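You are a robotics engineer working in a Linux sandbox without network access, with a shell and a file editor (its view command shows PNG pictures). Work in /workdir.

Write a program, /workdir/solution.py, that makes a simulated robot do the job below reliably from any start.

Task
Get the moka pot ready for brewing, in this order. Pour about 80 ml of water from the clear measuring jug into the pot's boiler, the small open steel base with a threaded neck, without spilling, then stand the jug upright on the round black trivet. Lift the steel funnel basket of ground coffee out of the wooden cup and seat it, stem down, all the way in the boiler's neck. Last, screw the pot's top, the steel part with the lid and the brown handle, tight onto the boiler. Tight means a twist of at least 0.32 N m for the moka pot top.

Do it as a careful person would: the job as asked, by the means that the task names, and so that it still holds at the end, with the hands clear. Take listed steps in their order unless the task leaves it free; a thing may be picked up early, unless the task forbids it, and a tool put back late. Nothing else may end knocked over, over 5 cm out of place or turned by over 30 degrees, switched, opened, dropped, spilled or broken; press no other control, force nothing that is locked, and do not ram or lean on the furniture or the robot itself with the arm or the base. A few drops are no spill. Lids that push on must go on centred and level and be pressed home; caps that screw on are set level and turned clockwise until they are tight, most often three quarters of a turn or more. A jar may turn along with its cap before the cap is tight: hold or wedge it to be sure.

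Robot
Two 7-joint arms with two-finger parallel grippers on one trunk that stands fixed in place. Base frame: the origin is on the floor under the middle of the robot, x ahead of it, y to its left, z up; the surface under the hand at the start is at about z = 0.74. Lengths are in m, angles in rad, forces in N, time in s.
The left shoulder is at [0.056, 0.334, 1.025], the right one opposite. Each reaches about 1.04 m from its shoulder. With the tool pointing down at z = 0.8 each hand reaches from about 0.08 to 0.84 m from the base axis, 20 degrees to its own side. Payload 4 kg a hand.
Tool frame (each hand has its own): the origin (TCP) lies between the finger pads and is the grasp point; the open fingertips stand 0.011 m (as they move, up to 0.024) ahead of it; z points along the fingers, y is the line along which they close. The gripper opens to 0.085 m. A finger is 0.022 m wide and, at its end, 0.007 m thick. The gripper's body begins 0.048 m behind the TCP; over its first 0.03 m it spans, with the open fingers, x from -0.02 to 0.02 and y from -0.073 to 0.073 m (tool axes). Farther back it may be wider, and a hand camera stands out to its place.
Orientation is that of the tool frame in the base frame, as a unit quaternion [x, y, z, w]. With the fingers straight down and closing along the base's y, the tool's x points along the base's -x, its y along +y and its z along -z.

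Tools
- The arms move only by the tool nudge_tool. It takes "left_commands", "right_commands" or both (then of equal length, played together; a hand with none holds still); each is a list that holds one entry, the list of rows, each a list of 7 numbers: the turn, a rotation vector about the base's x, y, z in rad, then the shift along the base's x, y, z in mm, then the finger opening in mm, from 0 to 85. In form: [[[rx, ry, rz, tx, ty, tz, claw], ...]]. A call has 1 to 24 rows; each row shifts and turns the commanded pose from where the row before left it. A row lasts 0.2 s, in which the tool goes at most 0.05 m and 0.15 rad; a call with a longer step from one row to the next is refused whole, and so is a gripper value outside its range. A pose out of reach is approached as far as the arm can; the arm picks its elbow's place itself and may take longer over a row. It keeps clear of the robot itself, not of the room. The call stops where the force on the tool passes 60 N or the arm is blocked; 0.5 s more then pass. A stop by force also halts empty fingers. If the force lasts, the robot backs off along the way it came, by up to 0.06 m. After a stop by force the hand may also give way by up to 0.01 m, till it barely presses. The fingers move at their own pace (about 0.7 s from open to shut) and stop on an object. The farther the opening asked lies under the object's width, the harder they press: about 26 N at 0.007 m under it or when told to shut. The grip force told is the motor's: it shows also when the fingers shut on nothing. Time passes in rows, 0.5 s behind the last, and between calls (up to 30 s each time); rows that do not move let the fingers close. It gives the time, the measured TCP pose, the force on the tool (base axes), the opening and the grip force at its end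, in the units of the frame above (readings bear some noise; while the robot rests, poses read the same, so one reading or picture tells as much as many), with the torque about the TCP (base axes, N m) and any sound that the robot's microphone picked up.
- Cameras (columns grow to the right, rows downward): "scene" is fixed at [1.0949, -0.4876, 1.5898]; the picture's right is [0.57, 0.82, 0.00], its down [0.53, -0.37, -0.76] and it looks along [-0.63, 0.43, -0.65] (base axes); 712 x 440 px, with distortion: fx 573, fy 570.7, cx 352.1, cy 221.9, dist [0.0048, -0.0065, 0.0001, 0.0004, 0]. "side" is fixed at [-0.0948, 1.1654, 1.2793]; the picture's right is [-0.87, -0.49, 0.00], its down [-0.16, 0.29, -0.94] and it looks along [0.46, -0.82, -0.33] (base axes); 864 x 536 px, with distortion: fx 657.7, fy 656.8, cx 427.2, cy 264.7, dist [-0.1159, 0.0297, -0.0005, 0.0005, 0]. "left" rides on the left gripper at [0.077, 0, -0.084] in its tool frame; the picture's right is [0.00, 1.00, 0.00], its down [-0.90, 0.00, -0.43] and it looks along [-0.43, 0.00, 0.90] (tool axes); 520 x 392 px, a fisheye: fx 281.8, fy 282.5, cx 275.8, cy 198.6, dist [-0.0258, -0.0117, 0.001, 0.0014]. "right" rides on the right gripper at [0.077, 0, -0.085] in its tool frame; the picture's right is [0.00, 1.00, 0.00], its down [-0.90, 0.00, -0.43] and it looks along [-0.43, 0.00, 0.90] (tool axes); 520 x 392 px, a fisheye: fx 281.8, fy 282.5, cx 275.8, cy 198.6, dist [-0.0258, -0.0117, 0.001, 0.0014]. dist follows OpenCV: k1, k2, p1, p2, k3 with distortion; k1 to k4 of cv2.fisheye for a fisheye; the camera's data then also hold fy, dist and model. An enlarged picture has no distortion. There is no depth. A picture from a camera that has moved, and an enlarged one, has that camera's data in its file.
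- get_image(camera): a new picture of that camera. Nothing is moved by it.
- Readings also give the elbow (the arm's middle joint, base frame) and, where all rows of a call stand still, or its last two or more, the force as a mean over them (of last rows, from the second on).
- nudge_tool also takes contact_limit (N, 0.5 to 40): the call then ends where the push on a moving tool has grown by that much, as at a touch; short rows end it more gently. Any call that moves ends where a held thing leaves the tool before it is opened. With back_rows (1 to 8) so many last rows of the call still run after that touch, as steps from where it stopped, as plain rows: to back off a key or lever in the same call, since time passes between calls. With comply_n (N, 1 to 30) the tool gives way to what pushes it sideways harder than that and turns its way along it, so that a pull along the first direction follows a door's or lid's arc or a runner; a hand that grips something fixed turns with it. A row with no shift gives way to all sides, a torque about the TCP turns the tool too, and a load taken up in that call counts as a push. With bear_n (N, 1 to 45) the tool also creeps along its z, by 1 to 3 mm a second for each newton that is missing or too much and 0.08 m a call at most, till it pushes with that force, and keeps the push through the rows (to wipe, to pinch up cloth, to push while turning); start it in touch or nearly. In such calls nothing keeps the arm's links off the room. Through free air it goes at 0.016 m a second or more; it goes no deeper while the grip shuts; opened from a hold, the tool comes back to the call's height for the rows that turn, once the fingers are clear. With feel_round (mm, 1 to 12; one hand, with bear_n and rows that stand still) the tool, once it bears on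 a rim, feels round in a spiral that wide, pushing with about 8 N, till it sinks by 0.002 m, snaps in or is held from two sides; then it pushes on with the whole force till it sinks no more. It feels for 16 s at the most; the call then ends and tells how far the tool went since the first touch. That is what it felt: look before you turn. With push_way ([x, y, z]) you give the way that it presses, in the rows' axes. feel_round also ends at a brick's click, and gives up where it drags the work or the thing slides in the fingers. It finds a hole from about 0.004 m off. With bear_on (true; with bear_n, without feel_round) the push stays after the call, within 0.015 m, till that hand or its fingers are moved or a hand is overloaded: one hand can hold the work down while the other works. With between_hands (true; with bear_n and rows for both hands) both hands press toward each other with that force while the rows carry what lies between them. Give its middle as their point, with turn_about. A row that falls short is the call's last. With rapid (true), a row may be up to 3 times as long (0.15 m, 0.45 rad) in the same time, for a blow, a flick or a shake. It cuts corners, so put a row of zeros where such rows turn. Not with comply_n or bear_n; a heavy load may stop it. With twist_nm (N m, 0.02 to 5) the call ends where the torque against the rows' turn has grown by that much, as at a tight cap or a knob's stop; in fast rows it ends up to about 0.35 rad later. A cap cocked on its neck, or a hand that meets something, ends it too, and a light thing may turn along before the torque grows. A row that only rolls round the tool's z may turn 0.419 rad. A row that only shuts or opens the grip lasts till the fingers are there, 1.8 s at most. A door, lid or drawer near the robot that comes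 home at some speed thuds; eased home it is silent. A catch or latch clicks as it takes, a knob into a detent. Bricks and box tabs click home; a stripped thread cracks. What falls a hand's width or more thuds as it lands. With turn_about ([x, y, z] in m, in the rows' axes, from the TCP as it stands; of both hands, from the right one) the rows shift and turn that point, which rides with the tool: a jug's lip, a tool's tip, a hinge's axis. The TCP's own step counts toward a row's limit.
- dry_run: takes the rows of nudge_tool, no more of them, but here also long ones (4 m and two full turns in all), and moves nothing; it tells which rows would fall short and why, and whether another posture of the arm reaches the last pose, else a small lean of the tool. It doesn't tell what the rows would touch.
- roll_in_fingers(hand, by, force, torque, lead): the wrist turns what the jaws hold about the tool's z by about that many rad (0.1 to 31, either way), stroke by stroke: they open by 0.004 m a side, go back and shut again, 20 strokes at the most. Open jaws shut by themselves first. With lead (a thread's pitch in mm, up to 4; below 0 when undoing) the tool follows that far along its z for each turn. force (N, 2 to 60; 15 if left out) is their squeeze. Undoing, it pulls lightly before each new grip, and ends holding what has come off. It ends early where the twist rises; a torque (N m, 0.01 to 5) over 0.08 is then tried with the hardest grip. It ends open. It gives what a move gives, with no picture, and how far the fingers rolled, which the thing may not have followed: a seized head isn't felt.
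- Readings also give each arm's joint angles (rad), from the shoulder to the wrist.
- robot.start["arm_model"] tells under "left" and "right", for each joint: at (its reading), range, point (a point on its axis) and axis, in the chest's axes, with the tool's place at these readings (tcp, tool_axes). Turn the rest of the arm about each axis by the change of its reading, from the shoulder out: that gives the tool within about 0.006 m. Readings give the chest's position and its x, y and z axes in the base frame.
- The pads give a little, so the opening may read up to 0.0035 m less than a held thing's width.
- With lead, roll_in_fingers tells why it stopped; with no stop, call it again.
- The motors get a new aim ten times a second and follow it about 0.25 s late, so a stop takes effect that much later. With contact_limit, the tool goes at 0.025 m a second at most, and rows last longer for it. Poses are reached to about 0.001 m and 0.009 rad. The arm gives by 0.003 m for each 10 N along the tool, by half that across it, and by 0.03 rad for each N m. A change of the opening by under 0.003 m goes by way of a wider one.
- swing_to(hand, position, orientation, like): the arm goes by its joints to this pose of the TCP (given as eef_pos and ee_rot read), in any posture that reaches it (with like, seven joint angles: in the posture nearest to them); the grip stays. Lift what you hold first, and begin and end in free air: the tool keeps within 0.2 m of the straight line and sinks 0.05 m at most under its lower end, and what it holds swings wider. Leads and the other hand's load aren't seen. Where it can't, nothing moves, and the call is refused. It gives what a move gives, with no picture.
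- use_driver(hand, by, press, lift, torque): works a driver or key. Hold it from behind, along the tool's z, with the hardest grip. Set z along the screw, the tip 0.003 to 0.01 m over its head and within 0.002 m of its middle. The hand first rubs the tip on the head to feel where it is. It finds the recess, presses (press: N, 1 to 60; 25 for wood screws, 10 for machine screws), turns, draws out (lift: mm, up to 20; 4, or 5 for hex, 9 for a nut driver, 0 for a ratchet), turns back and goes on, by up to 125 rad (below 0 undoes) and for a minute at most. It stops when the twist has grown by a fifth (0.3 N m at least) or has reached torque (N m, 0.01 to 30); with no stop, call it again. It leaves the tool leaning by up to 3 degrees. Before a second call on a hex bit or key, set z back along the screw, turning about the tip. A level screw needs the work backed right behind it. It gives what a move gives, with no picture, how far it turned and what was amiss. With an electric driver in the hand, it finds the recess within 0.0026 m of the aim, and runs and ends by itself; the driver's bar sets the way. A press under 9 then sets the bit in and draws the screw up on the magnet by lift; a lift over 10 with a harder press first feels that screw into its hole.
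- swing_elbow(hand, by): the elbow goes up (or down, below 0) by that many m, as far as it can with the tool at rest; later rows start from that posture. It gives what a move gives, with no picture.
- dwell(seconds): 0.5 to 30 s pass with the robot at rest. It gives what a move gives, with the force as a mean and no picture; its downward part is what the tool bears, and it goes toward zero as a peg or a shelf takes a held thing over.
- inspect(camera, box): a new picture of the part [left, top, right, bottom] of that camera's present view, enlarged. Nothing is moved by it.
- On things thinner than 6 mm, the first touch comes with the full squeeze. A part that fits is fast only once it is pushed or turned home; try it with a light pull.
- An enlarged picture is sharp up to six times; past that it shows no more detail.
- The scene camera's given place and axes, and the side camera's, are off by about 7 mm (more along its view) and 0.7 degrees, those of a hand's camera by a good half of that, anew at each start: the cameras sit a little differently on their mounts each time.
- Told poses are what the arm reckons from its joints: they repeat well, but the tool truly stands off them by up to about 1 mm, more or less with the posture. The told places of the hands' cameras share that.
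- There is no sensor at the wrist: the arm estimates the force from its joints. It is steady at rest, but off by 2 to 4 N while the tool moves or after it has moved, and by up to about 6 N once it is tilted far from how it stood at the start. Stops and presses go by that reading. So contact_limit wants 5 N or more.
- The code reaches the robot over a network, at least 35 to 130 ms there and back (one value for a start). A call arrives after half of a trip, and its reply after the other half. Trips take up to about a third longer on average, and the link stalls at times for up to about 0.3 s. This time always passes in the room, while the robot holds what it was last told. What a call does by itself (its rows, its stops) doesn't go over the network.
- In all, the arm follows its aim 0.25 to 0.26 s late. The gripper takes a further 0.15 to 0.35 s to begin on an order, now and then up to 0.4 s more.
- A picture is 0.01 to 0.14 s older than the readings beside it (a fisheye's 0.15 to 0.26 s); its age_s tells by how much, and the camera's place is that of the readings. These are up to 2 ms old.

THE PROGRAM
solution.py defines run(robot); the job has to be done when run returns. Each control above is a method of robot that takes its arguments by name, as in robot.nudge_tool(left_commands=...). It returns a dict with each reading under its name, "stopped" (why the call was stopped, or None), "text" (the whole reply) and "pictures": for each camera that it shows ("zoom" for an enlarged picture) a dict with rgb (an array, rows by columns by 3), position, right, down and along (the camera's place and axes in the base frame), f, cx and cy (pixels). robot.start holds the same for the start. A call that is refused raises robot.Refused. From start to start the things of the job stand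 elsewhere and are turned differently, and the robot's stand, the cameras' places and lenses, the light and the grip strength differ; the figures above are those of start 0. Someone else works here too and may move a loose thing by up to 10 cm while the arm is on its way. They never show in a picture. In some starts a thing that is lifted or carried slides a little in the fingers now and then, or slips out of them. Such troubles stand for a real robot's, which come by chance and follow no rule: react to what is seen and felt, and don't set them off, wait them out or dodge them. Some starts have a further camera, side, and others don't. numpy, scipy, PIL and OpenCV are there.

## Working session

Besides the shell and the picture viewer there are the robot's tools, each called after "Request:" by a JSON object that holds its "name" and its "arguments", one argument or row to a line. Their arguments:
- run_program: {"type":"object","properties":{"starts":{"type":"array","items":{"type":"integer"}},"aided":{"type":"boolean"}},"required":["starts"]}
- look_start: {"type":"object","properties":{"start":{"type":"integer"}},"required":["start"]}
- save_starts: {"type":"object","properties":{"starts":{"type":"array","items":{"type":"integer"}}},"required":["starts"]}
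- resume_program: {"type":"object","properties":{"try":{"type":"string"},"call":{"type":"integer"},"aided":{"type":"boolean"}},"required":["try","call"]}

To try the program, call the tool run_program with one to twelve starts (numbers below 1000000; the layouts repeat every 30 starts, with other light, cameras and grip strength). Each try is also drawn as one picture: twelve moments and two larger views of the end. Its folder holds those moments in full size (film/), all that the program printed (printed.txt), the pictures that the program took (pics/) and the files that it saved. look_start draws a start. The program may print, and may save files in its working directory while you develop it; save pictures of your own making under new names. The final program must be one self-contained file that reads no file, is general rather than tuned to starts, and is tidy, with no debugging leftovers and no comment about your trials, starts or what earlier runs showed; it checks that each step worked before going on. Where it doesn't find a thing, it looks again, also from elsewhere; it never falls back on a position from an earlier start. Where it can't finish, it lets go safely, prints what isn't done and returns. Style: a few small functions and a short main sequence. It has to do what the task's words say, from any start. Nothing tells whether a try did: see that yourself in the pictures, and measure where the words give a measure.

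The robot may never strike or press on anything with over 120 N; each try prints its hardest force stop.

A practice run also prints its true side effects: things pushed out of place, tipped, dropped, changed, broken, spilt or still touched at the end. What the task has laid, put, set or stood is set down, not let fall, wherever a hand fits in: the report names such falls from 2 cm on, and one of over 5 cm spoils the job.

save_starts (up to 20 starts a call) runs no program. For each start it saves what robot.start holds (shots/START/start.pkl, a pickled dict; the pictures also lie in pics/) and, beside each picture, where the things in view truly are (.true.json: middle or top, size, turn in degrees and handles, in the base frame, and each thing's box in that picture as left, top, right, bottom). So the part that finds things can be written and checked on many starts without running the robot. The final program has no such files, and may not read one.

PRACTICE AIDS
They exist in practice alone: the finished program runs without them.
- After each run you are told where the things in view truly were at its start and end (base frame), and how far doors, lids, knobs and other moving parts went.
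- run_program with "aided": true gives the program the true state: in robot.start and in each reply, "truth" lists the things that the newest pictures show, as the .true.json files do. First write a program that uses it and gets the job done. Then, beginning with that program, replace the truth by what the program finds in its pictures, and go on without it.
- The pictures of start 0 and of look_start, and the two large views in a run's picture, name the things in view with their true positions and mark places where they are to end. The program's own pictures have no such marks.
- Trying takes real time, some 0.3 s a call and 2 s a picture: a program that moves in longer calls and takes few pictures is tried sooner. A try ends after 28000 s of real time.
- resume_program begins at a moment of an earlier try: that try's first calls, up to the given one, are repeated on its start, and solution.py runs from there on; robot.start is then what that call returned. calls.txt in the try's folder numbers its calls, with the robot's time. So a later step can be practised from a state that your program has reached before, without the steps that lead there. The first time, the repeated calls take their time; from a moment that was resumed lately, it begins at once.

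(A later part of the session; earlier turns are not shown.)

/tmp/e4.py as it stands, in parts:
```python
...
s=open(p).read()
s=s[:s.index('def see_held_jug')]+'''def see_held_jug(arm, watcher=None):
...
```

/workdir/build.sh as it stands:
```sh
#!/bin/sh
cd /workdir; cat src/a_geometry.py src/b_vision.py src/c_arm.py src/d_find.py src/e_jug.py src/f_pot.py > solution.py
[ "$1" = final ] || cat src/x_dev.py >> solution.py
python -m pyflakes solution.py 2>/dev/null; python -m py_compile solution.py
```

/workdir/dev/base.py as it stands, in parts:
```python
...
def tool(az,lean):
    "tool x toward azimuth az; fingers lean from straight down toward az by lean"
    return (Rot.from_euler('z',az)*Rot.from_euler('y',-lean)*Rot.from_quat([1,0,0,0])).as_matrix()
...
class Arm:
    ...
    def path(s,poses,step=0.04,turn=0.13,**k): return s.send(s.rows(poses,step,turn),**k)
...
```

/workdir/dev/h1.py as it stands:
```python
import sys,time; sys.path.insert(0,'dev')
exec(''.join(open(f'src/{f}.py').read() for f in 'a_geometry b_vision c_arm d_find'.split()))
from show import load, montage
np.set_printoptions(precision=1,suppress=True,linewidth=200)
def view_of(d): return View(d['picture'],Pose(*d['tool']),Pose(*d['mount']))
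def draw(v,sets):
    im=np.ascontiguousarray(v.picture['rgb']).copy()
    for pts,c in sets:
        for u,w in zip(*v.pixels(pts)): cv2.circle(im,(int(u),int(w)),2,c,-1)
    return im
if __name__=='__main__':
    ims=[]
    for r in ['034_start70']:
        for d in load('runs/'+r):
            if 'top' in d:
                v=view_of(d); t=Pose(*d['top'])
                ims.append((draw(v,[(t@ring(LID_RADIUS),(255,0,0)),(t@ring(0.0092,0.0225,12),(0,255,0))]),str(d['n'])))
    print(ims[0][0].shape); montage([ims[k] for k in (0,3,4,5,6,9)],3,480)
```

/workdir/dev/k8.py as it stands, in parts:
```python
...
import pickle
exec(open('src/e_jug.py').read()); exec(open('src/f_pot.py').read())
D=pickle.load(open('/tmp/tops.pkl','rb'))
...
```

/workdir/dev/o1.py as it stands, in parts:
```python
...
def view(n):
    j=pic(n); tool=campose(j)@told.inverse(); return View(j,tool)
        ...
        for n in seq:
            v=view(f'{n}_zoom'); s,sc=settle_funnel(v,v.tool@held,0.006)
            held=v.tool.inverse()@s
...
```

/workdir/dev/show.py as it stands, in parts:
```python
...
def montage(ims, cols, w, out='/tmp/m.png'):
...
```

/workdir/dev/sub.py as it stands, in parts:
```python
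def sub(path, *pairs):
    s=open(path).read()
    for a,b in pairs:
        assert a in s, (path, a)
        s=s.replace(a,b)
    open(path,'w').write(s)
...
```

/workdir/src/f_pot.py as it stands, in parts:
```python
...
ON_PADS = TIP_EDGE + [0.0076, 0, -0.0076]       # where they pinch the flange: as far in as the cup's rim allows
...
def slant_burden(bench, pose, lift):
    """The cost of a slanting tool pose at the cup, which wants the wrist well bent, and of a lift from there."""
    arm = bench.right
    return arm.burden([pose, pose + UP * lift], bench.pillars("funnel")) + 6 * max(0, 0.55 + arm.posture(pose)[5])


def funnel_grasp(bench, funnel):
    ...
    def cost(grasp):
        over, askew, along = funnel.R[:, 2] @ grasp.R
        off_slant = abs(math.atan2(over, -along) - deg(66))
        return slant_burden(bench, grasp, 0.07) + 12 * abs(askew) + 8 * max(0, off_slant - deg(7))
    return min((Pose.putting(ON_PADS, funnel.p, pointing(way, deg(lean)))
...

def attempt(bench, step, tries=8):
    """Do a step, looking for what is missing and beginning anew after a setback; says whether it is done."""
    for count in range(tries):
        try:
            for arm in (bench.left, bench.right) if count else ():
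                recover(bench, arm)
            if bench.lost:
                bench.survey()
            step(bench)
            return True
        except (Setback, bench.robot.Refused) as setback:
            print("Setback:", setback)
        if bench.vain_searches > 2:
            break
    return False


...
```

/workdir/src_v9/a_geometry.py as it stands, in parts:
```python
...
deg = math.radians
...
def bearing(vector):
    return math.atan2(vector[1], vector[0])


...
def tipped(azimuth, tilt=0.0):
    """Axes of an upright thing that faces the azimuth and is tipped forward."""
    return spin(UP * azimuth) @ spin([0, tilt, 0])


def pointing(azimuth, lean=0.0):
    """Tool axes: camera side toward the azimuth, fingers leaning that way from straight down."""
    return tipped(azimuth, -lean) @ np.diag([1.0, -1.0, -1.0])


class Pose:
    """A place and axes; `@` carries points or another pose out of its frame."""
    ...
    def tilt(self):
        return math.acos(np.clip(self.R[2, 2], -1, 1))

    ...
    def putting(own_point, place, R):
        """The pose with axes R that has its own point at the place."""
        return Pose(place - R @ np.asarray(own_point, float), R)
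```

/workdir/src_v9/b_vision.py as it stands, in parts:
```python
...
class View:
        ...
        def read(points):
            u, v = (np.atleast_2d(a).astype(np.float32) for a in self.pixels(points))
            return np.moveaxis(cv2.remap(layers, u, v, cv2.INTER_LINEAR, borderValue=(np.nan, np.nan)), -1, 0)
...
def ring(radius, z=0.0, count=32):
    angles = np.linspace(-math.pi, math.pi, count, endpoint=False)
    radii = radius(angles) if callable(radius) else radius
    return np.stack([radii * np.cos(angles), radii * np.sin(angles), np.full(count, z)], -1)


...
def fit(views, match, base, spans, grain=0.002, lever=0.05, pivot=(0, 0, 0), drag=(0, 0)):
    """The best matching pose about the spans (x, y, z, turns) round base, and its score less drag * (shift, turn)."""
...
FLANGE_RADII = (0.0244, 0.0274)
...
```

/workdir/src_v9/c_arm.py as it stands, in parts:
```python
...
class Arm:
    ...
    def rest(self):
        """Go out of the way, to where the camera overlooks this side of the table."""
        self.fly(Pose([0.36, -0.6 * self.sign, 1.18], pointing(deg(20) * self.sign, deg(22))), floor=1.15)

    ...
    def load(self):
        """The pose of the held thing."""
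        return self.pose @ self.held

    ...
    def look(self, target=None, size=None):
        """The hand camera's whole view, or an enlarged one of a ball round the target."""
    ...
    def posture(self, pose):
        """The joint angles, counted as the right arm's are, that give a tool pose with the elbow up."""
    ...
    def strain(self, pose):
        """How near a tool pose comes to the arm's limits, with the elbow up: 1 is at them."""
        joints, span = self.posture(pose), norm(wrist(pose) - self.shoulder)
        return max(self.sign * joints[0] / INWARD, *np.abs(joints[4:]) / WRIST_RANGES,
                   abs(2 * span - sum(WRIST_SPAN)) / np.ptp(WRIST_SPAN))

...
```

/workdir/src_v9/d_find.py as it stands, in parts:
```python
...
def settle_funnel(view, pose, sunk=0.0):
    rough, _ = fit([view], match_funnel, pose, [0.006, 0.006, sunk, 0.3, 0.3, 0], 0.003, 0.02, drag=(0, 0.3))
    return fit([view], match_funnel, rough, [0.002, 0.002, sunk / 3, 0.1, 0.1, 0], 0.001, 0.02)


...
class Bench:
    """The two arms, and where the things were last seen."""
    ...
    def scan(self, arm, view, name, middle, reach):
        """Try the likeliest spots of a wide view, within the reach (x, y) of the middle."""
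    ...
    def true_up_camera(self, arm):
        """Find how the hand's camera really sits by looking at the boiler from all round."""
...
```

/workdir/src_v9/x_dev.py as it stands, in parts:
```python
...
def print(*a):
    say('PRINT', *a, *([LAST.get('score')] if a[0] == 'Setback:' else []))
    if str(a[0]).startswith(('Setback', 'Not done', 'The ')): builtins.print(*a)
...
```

View /tmp/m.png

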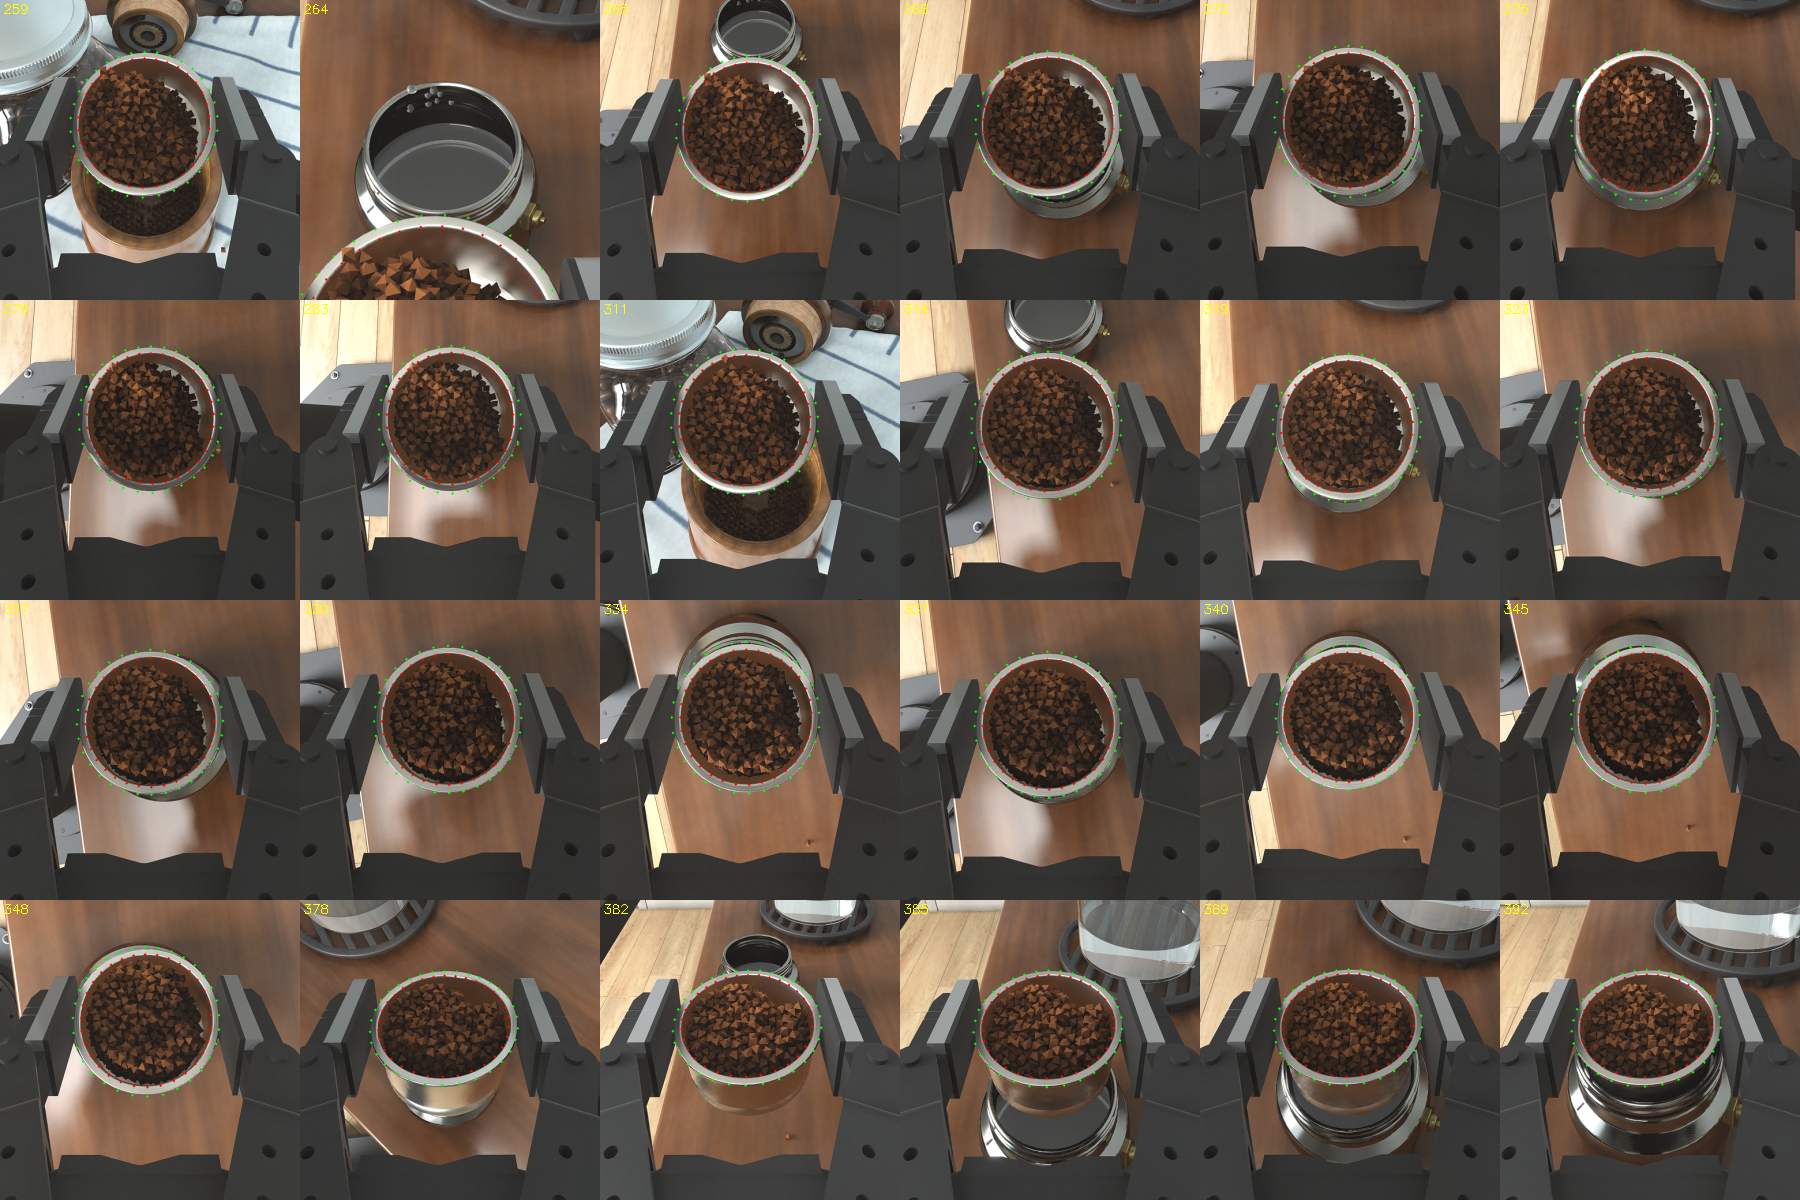

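```bash
cd /workdir && cat > dev/o2.py <<'EOF'
from o1 import *
exec(open('src/e_jug.py').read()); exec(open('src/f_pot.py').read())
import pickle
class R: start=pickle.load(open(sorted(glob.glob('shots/*/start.pkl'))[0],'rb'))
b=Bench(R)
for n in (180,250,252,297,303):
    v=view(f'{n}_zoom')
    p,_=fit([v],match_funnel,Pose([0.84,0.155,0.828]),[0.02,0.02,0,0,0,0]); s,sc=settle_funnel(v,p)
    print(n,round(sc,2),s.p*1000,'tilt',round(math.degrees(s.tilt()),1),'toward',round(math.degrees(bearing(s.R[:,2]))))
    if n in(250,303):
        b.places['funnel']=s
        for lean in (60,70,78,86):
            best=None
            for way in range(-32,150,4):
                g=Pose.putting(ON_PADS,s.p,pointing(deg(way),deg(lean)))
                over,askew,along=s.R[:,2]@g.R; sl=math.degrees(math.atan2(over,-along))
                c=slant_burden(b,g,0.07)+12*abs(askew)
                if best is None or c<best[0]: best=(c,way,sl,askew,b.right.strain(g),*b.right.posture(g)[4:])
            print('   lean',lean,np.round(best,2).tolist())
EOF
python dev/o2.py; P=runs/064_start1033/pics; python dev/mont.py 4 400 $P/180_zoom.png $P/232_zoom.png $P/250_zoom.png $P/303_zoom.png
```

```text
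180 0.82 [846.6 162.4 828. ] tilt 13.6 toward 38
250 0.83 [837.6 157.  828. ] tilt 14.9 toward -131
   lean 60 [2.16, 44.0, 45.21, 0.02, 0.7, 1.34, -0.26, -1.18]
   lean 70 [0.28, 52.0, 55.16, -0.01, 0.69, 1.05, -0.55, -0.8]
   lean 78 [0.2, 48.0, 63.15, 0.01, 0.63, 0.66, -0.69, -0.45]
   lean 86 [0.2, 48.0, 71.15, 0.01, 0.65, 0.56, -0.87, -0.35]
252 0.06 [845.1 171.8 828. ] tilt 32.9 toward -47
297 0.84 [841.4 149.3 827.9] tilt 21.9 toward -102
303 0.82 [839.4 149.6 828. ] tilt 14.1 toward -119
   lean 60 [2.67, 44.0, 46.5, 0.07, 0.69, 1.33, -0.27, -1.17]
   lean 70 [0.41, 56.0, 55.95, 0.02, 0.73, 1.23, -0.61, -0.92]
   lean 78 [0.23, 60.0, 63.9, 0.0, 0.77, 1.14, -0.79, -0.81]
   lean 86 [0.27, 60.0, 71.9, 0.0, 0.8, 0.99, -0.92, -0.68]
```

View /tmp/m.png

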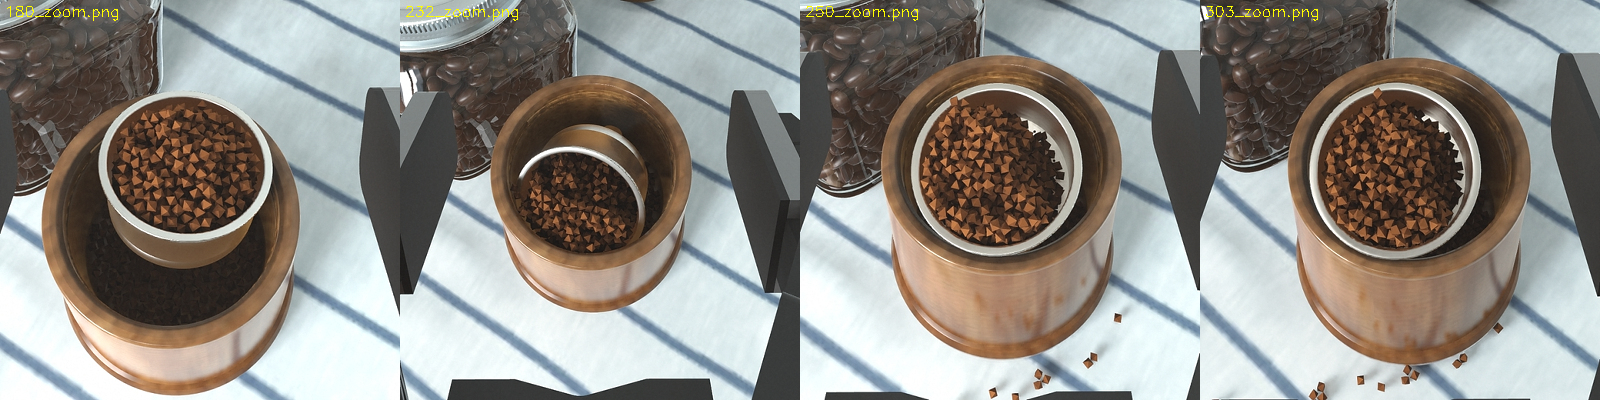

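```bash
cd /workdir && cat > dev/o3.py <<'EOF'
from o1 import *
for n in (180,185,250,255,259,265,268,272,275,279,297,303,306,311,319,323,327,330,334,337,340,345,348,352,356,370,373,378,385):
    v=view(f'{n}_zoom'); t=v.tool
    print(n,(t.p*1000).round(1).tolist(),'lean',round(180-math.degrees(t.tilt()),1),'way',round(math.degrees(bearing(t.R[:,2])),1),'cant',round(math.degrees(math.asin(t.R[2,1])),1))
EOF
python dev/o3.py
```

```text
180 [822.2, 117.7, 927.5] lean 59.8 way 56.1 cant -0.2
185 [840.2, 150.1, 861.9] lean 60.0 way 56.1 cant 0.1
250 [810.2, 112.3, 919.6] lean 70.2 way 56.0 cant 0.2
255 [828.4, 144.2, 859.9] lean 70.1 way 47.8 cant -0.2
259 [829.0, 143.2, 892.9] lean 70.1 way 47.8 cant -0.2
265 [397.7, -54.6, 886.8] lean 54.5 way 92.1 cant -2.3
268 [397.2, 39.3, 854.1] lean 52.8 way 93.9 cant -4.7
272 [394.3, 52.3, 841.3] lean 39.8 way 94.3 cant -4.1
275 [391.4, 48.3, 824.6] lean 51.7 way 89.1 cant 0.8
279 [394.0, 49.1, 849.1] lean 39.5 way 97.3 cant -6.7
297 [804.1, 115.6, 919.0] lean 70.0 way 48.0 cant 0.0
303 [818.0, 101.4, 918.9] lean 69.9 way 63.8 cant -0.1
306 [832.7, 134.8, 860.6] lean 70.0 way 60.3 cant -0.3
311 [832.7, 135.4, 893.3] lean 70.1 way 59.6 cant 0.3
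319 [389.5, 48.8, 854.7] lean 47.9 way 78.7 cant 1.3
323 [393.0, 58.7, 837.8] lean 35.6 way 85.6 cant -4.5
327 [393.1, 54.6, 832.4] lean 39.1 way 91.3 cant -10.3
330 [391.8, 56.6, 857.9] lean 33.1 way 81.0 cant -0.8
334 [390.1, 59.4, 839.2] lean 17.9 way 79.1 cant 0.3
337 [389.4, 50.1, 832.3] lean 37.1 way 83.0 cant -2.8
340 [390.1, 53.8, 856.1] lean 23.2 way 79.1 cant 0.6
345 [389.5, 62.5, 839.3] lean 14.7 way 66.3 cant 4.2
348 [388.0, 55.0, 832.9] lean 30.1 way 71.7 cant 5.4
352 [387.0, 55.7, 861.2] lean 30.1 way 71.7 cant 5.4
356 [386.6, 55.1, 862.6] lean 30.0 way 71.9 cant 5.3
370 [363.7, 30.5, 924.7] lean 50.0 way 40.0 cant 0.1
373 [389.0, 51.3, 855.1] lean 49.9 way 40.4 cant -0.3
378 [388.9, 51.3, 896.6] lean 50.0 way 39.6 cant 0.1
385 [388.9, 41.7, 848.6] lean 79.2 way 91.6 cant -1.8
```

```bash
cd /workdir && cp -r src src_v10 && python - <<'EOF'
import sys; sys.path.insert(0,'dev')
from sub import sub
sub('src/f_pot.py',
 ("off_slant = abs(math.atan2(over, -along) - deg(66))","off_slant = abs(math.atan2(over, -along) - deg(69))"),
 ("8 * max(0, off_slant - deg(7))","8 * max(0, off_slant - deg(5))"),
 ("def attempt(bench, step, tries=8):","def attempt(bench, step, tries=12):"))
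EOF
cat > dev/harness_lying.py <<'EOF'
class Proxy:
    def __init__(self, robot):
        self.r = robot
        self.start = dict(robot.dwell(seconds=0.5))
        self.start['pictures'] = {s: robot.get_image(camera=s)['pictures'][s] for s in ('left', 'right')}
    def __getattr__(self, n): return getattr(self.r, n)
def _run(robot):
    b = Bench(Proxy(robot))
    b.right.wrist_flipped = True
    b.places.update(funnel=Pose([0.8466, 0.1624, 0.828], tipped(deg(38), deg(13))), boiler=Pose([0.397, 0.044, 0.8015]), trivet=Pose([0.46, 0.214, 0.754]),
                    top=Pose([0.63, -0.1, 0.832], tipped(deg(90))), jug=Pose([0.46, 0.214, 0.754], tipped(deg(-43))))
    b.lost = set()
    attempt(b, lambda b: b.true_up_camera(b.right))
    b.scan(b.right, b.right.look(), "jar", b.places['funnel'].p, [0.14, 0.14])
    b.places['jar'] = Pose([0.831, 0.258, 0.871])
    attempt(b, seat_funnel)
    b.right.rest()
EOF
dev/with.sh < dev/harness_lying.py
```

```text
(no output)
```

Request:
{"name": "resume_program", "arguments": {
  "try": "064_start1033",
  "call": 168,
  "aided": true
}}

```text
start 1033: the program ran to its end; ended at 452 s after 111 calls; force stops 0; side effects: none; picture: runs/065_start1033/film.png
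truly, at the start (base frame, m): measuring jug middle [0.487, -0.456, 0.812], turned -54.0 degrees; moka boiler middle [0.4, 0.042, 0.771], turned -28.0 degrees; trivet top [0.46, 0.214, 0.754], turned -109.0 degrees; coffee funnel basket middle [0.842, 0.154, 0.8], turned -33.0 degrees; moka boiler neck top [0.397, 0.044, 0.746], turned 98.0 degrees; moka pot lid middle [0.63, -0.1, 0.836], turned to -0.0 degrees (shut 0.0, open 112.0); trivet middle [0.46, 0.214, 0.747], turned -109.0 degrees; moka pot top middle [0.63, -0.081, 0.787], turned -90.0 degrees; steel measuring spoon middle [0.637, -0.283, 0.743], turned 75.0 degrees; jar lid middle [0.831, 0.258, 0.863], turned 8.0 degrees; coffee bean jar middle [0.831, 0.258, 0.805], turned 8.0 degrees; tall tumbler middle [0.81, -0.26, 0.798], turned -90.0 degrees; teaspoon middle [0.695, -0.39, 0.747], turned -80.0 degrees; wooden grounds cup middle [0.837, 0.151, 0.778], turned -70.0 degrees; frother switch middle [0.625, -0.51, 0.769], slid to 0.0 (shut 0.0, open 0.008); battery milk frother middle [0.625, -0.499, 0.753], turned -90.0 degrees
truly, at the end (base frame, m): measuring jug middle [0.447, 0.223, 0.827], turned 137.0 degrees; moka boiler middle [0.4, 0.045, 0.771], turned -28.0 degrees; trivet top [0.46, 0.214, 0.754], turned -109.0 degrees; coffee funnel basket middle [0.397, 0.047, 0.775], turned -37.0 degrees; moka boiler neck top [0.397, 0.047, 0.746], turned 99.0 degrees
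truly, parts that move: moka pot lid turns from 0 (shut) to 112 (open) degrees: -0 at the start, -0 to -0 on the way, -0 at the end; frother switch slides from 0 (shut) to 8 (open) mm: 0 at the start, 0 to 0 on the way, 0 at the end; frother whisk turns from 0 (shut) to 360 (open) degrees: -0 at the start, -0 to -0 on the way, -0 at the end; hot plate dial turns from -170 (shut) to 0 (open) degrees: -170 at the start, -170 to -170 on the way, -170 at the end; mill crank turns from 0 (shut) to 360 (open) degrees: -0 at the start, -0 to -0 on the way, -0 at the end
Setback: the right hand does not get where it should (the way is out of reach)
Setback: lost sight of the funnel
Setback: lost sight of the funnel
```

```bash
cd /workdir && sed -n '/==== step/,$p' runs/065_start1033/log.txt | cut -c1-330
```

```text
[22] ==== step True clock 311.7 wall 743
[25] fly r [] [0.825 0.124 0.927] strain 0.79 [ 0.3  1.1  0.   0.8  1.9 -0.6 -1.6] [ 0.3  1.1 -0.1  0.8  2.  -0.6 -1.6] t 324.3
[26] confirm r funnel False [0.1, 0.1, 0.13] err [-1.4  3.4  8. ]  [0.847 0.162]
[28] confirm r funnel False [0.37, 0.37, 0.4] err [-33.4 -20.6   8. ]  [0.815 0.138]
[29] LYING [0.78] [0.836  0.1536 0.816 ] -140 way -6 lean 63
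[30] PRINT Setback: the right hand does not get where it should (the way is out of reach) [0.78]
[37] fly r [] [0.825 0.124 0.927] strain 0.79 [ 0.3  1.1  0.   0.8  1.9 -0.6 -1.6] [ 0.3  1.1 -0.1  0.8  2.  -0.6 -1.6] t 333.4
[38] confirm r funnel False [0.09, 0.1, 0.11] err [-1.4  3.4  8. ]  [0.847 0.162]
[40] confirm r funnel False [0.37, 0.38, 0.46] err [-33.4 -20.6   8. ]  [0.815 0.138]
[41] LYING [0.78] [0.836 0.154 0.816] -140 way 22 lean 93
[43] fly r [] [0.789 0.143 0.843] strain 0.54 [ 0.7  1.4  0.   1.2 -0.3 -1.1 -0.6] [ 0.7  1.4  0.   1.2 -0.4 -1.1 -0.7] t 340.6
[44] MOVED coffee funnel basket [0.843, 0.156, 0.792] -40.0 [0.851, 0.163, 0.792] -41.0 55
[44] MOVED wooden grounds cup [0.837, 0.151, 0.778] -70.0 [0.846, 0.158, 0.778] -71.0 0
[48] PRINT Setback: lost sight of the funnel [0.78]
[55] fly r [] [0.825 0.124 0.927] strain 0.79 [ 0.3  1.1  0.   0.8  1.9 -0.6 -1.6] [ 0.3  1.1 -0.1  0.9  2.  -0.6 -1.6] t 364.4
[56] confirm r funnel False [0.13, 0.11, 0.13] err [-8.4 -4.6  8. ]  [0.847 0.162]
[58] confirm r funnel False [0.38, 0.38, 0.47] err [-32.4 -20.6   8. ]  [0.823 0.146]
[59] LYING [0.77] [0.8432 0.1621 0.816 ] -141 way 73 lean 79
[61] fly r [] [0.826 0.122 0.85 ] strain 0.94 [ 0.2  1.5  0.   0.5  1.5 -1.  -0.3] [ 0.1  1.5 -0.5  0.6  2.  -0.9 -0.3] t 371.4
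[64] MOVED coffee funnel basket [0.85, 0.165, 0.794] -43.0 [0.844, 0.157, 0.826] -80.0 12
[65] MOVED coffee funnel basket [0.844, 0.157, 0.826] -80.0 [0.843, 0.156, 0.8] -80.0 12
[67] PRINT Setback: lost sight of the funnel [0.77]
[73] fly r [] [0.808 0.115 0.919] strain 0.52 [ 0.4  1.1  0.   1.2  1.1 -0.6 -0.8] [ 0.2  1.1 -0.4  1.2  1.2 -0.4 -0.6] t 395.4
[74] confirm r funnel True [0.39, 0.45, 0.61] err [-13.5  -9.8  -0. ] 2 [0.836 0.152]
[76] confirm r jar True [0.92] err [-0.5  0.9  0. ] 0 [0.831 0.259]
[79] fly r [] [0.82  0.104 0.912] strain 0.84 [ 0.2  1.3  0.   0.7  1.5 -1.  -1.1] [ 0.2  1.3 -0.   0.8  1.5 -1.  -1.1] t 401.8
[80] confirm r funnel True [0.31, 0.72, 0.81] err [-13.  -10.2  -0. ] -1 [0.836 0.152]
[82] fly r [] [0.829 0.144 0.861] strain 0.62 [ 0.4  1.2  0.   1.1  0.9 -0.5 -0.7] [ 0.4  1.2 -0.1  1.1  0.9 -0.5 -0.6] t 405.0
[83] sure funnel 0.79 [0.3 1.3 0.4]
[87] funnel in hand 0.76 [-3.  -0.7 13.7] [ 0.723  0.032 -0.69 ] tilt 23.7 true 20 err [0.5 3.5 0.9]
[90] carry r [0.888 0.   ] [ 0.396 -0.044  0.888] strain 0.62 [ 0.2  0.5  0.   2.2  1.8 -0.8 -0.5] [ 0.2  0.5 -0.   2.2  1.8 -0.8 -0.5] t 418.6
[91] confirm r boiler True [0.59] err [-1.3  1.3  0. ] 0 [0.396 0.045]
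[92] funnel in hand 0.78 [-3.5 -1.  13.4] [ 0.755  0.043 -0.655] tilt 2.8 true 3 err [-2.2  1.1 -1.2]
[94]   at [ 0.5  0.5 41.6] [-1.  0. -2.] [ 0.14 -0.16 -0.11] 0.0543
[95] funnel in hand 0.78 [-3.2 -0.8 13.2] [ 0.751  0.048 -0.658] tilt 0.3 true 1 err [-1.6  0.8 -0.5]
[99] funnel in hand 0.66 [-1.9 -0.9 11.8] [ 0.788  0.046 -0.614] tilt 15.2 true 12 err [-2.2  0.1  2. ]
[101]   at [-0.6  1.8 14.9] [-1.  1. -1.] [ 0.1  -0.06 -0.06] 0.0543
[102] funnel in hand 0.82 [-3.7 -1.4 13.8] [ 0.75   0.03  -0.661] tilt 3.4 true 3 err [-1.9  2.1 -1.1]
[102] SINK aim [0. 0.] is [ 2.1  1.1 12.3] tilt [-3.4  0.6]
[106] seated? 0.84 [ 0.2  1.4 -3.2] 2.1 [0.397, 0.047, 0.775] 0
[106] ==== step True clock 438.6 wall 1079
[108] fly r [] [ 0.36 -0.6   1.18] strain 0.77 [-1.   0.1  0.   1.4 -0.4  1.6  1.3] [-1.   0.1  0.   1.4 -0.4  1.6  1.4] t 452.2
[108] spent {'nudge_tool': array([ 57.    , 261.9582]), 'swing_to': array([12.    , 60.9531]), 'inspect': array([28.    , 46.3867]), 'get_image': array([5.    , 8.3189]), 'dry_run': array([6.  , 6.48])} cpu 16.563536275
```

```bash
cd /workdir && cat > dev/o4.py <<'EOF'
from h1 import *
ims=[]
for d in load('runs/065_start1033'):
    if d['n'] in (74,80,83):
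        v=view_of(d); t=d['truth']['coffee funnel basket']
        p,_=fit([v],match_funnel,Pose([0.84,0.155,0.828]),[0.02,0.02,0,0,0,0]); s,sc=settle_funnel(v,p)
        print(d['n'],round(sc,2),s.p*1000,'tilt',round(math.degrees(s.tilt()),1),'toward',round(math.degrees(bearing(s.R[:,2]))),t, 'tool lean',round(180-math.degrees(v.tool.tilt())),round(math.degrees(bearing(v.tool.R[:,2]))))
        ims.append((draw(v,[(s@ring(FLANGE_RADII[0]),(255,0,0)),(s@ring(FLANGE_RADII[1]),(0,255,0))]),str(d['n'])))
    if d['n'] in (29,41,59,87): ims.append((d['picture']['rgb'],str(d['n'])))
montage(ims,4,400)
EOF
python dev/o4.py; ls runs/065_start1033/film
```

```text
74 0.61 [835.6 152.2 828. ] tilt 30.2 toward -74 {'name': 'coffee funnel basket', 'centre': [0.844, 0.159, 0.8], 'size': [0.055, 0.055, 0.058], 'yaw': -82.0, 'tilt': 20, 'foot_top_z': [0.76, 0.84]} tool lean 70 52
80 0.81 [836.1 151.8 828. ] tilt 16.6 toward -128 {'name': 'coffee funnel basket', 'centre': [0.844, 0.159, 0.8], 'size': [0.055, 0.055, 0.058], 'yaw': -82.0, 'tilt': 20, 'foot_top_z': [0.76, 0.84]} tool lean 78 72
83 0.55 [834.8 152.9 828. ] tilt 32.4 toward -61 {'name': 'coffee funnel basket', 'centre': [0.844, 0.159, 0.8], 'size': [0.055, 0.055, 0.058], 'yaw': -82.0, 'tilt': 20, 'foot_top_z': [0.76, 0.84]} tool lean 70 48
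00_0s.png
01_33s.png
02_58s.png
03_76s.png
04_109s.png
05_133s.png
06_179s.png
07_210s.png
08_268s.png
09_323s.png
10_405s.png
11_452s.png
```

View /tmp/m.png

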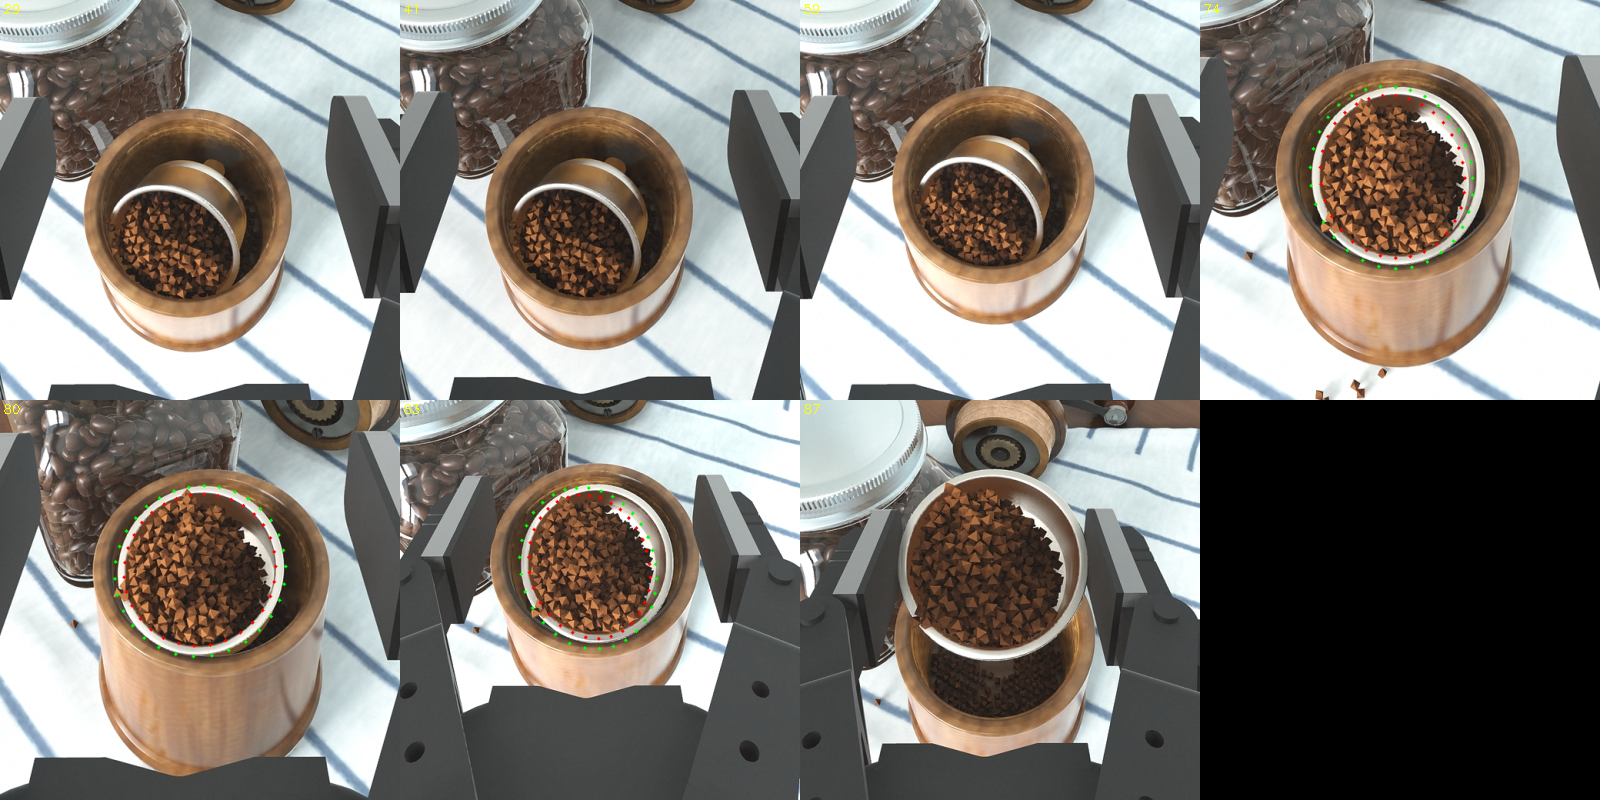

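```bash
cd /workdir && ./build.sh final && diff solution.py solution_final_v1.py; awk 'length>120{print FILENAME": "FNR}' solution.py; cp solution.py solution_final_v2.py
```

```text
990,991c990,991
<         off_slant = abs(math.atan2(over, -along) - deg(69))
<         return slant_burden(bench, grasp, 0.07) + 12 * abs(askew) + 8 * max(0, off_slant - deg(5))
---
>         off_slant = abs(math.atan2(over, -along) - deg(66))
>         return slant_burden(bench, grasp, 0.07) + 12 * abs(askew) + 8 * max(0, off_slant - deg(7))
1354c1354
< def attempt(bench, step, tries=12):
---
> def attempt(bench, step, tries=8):
```

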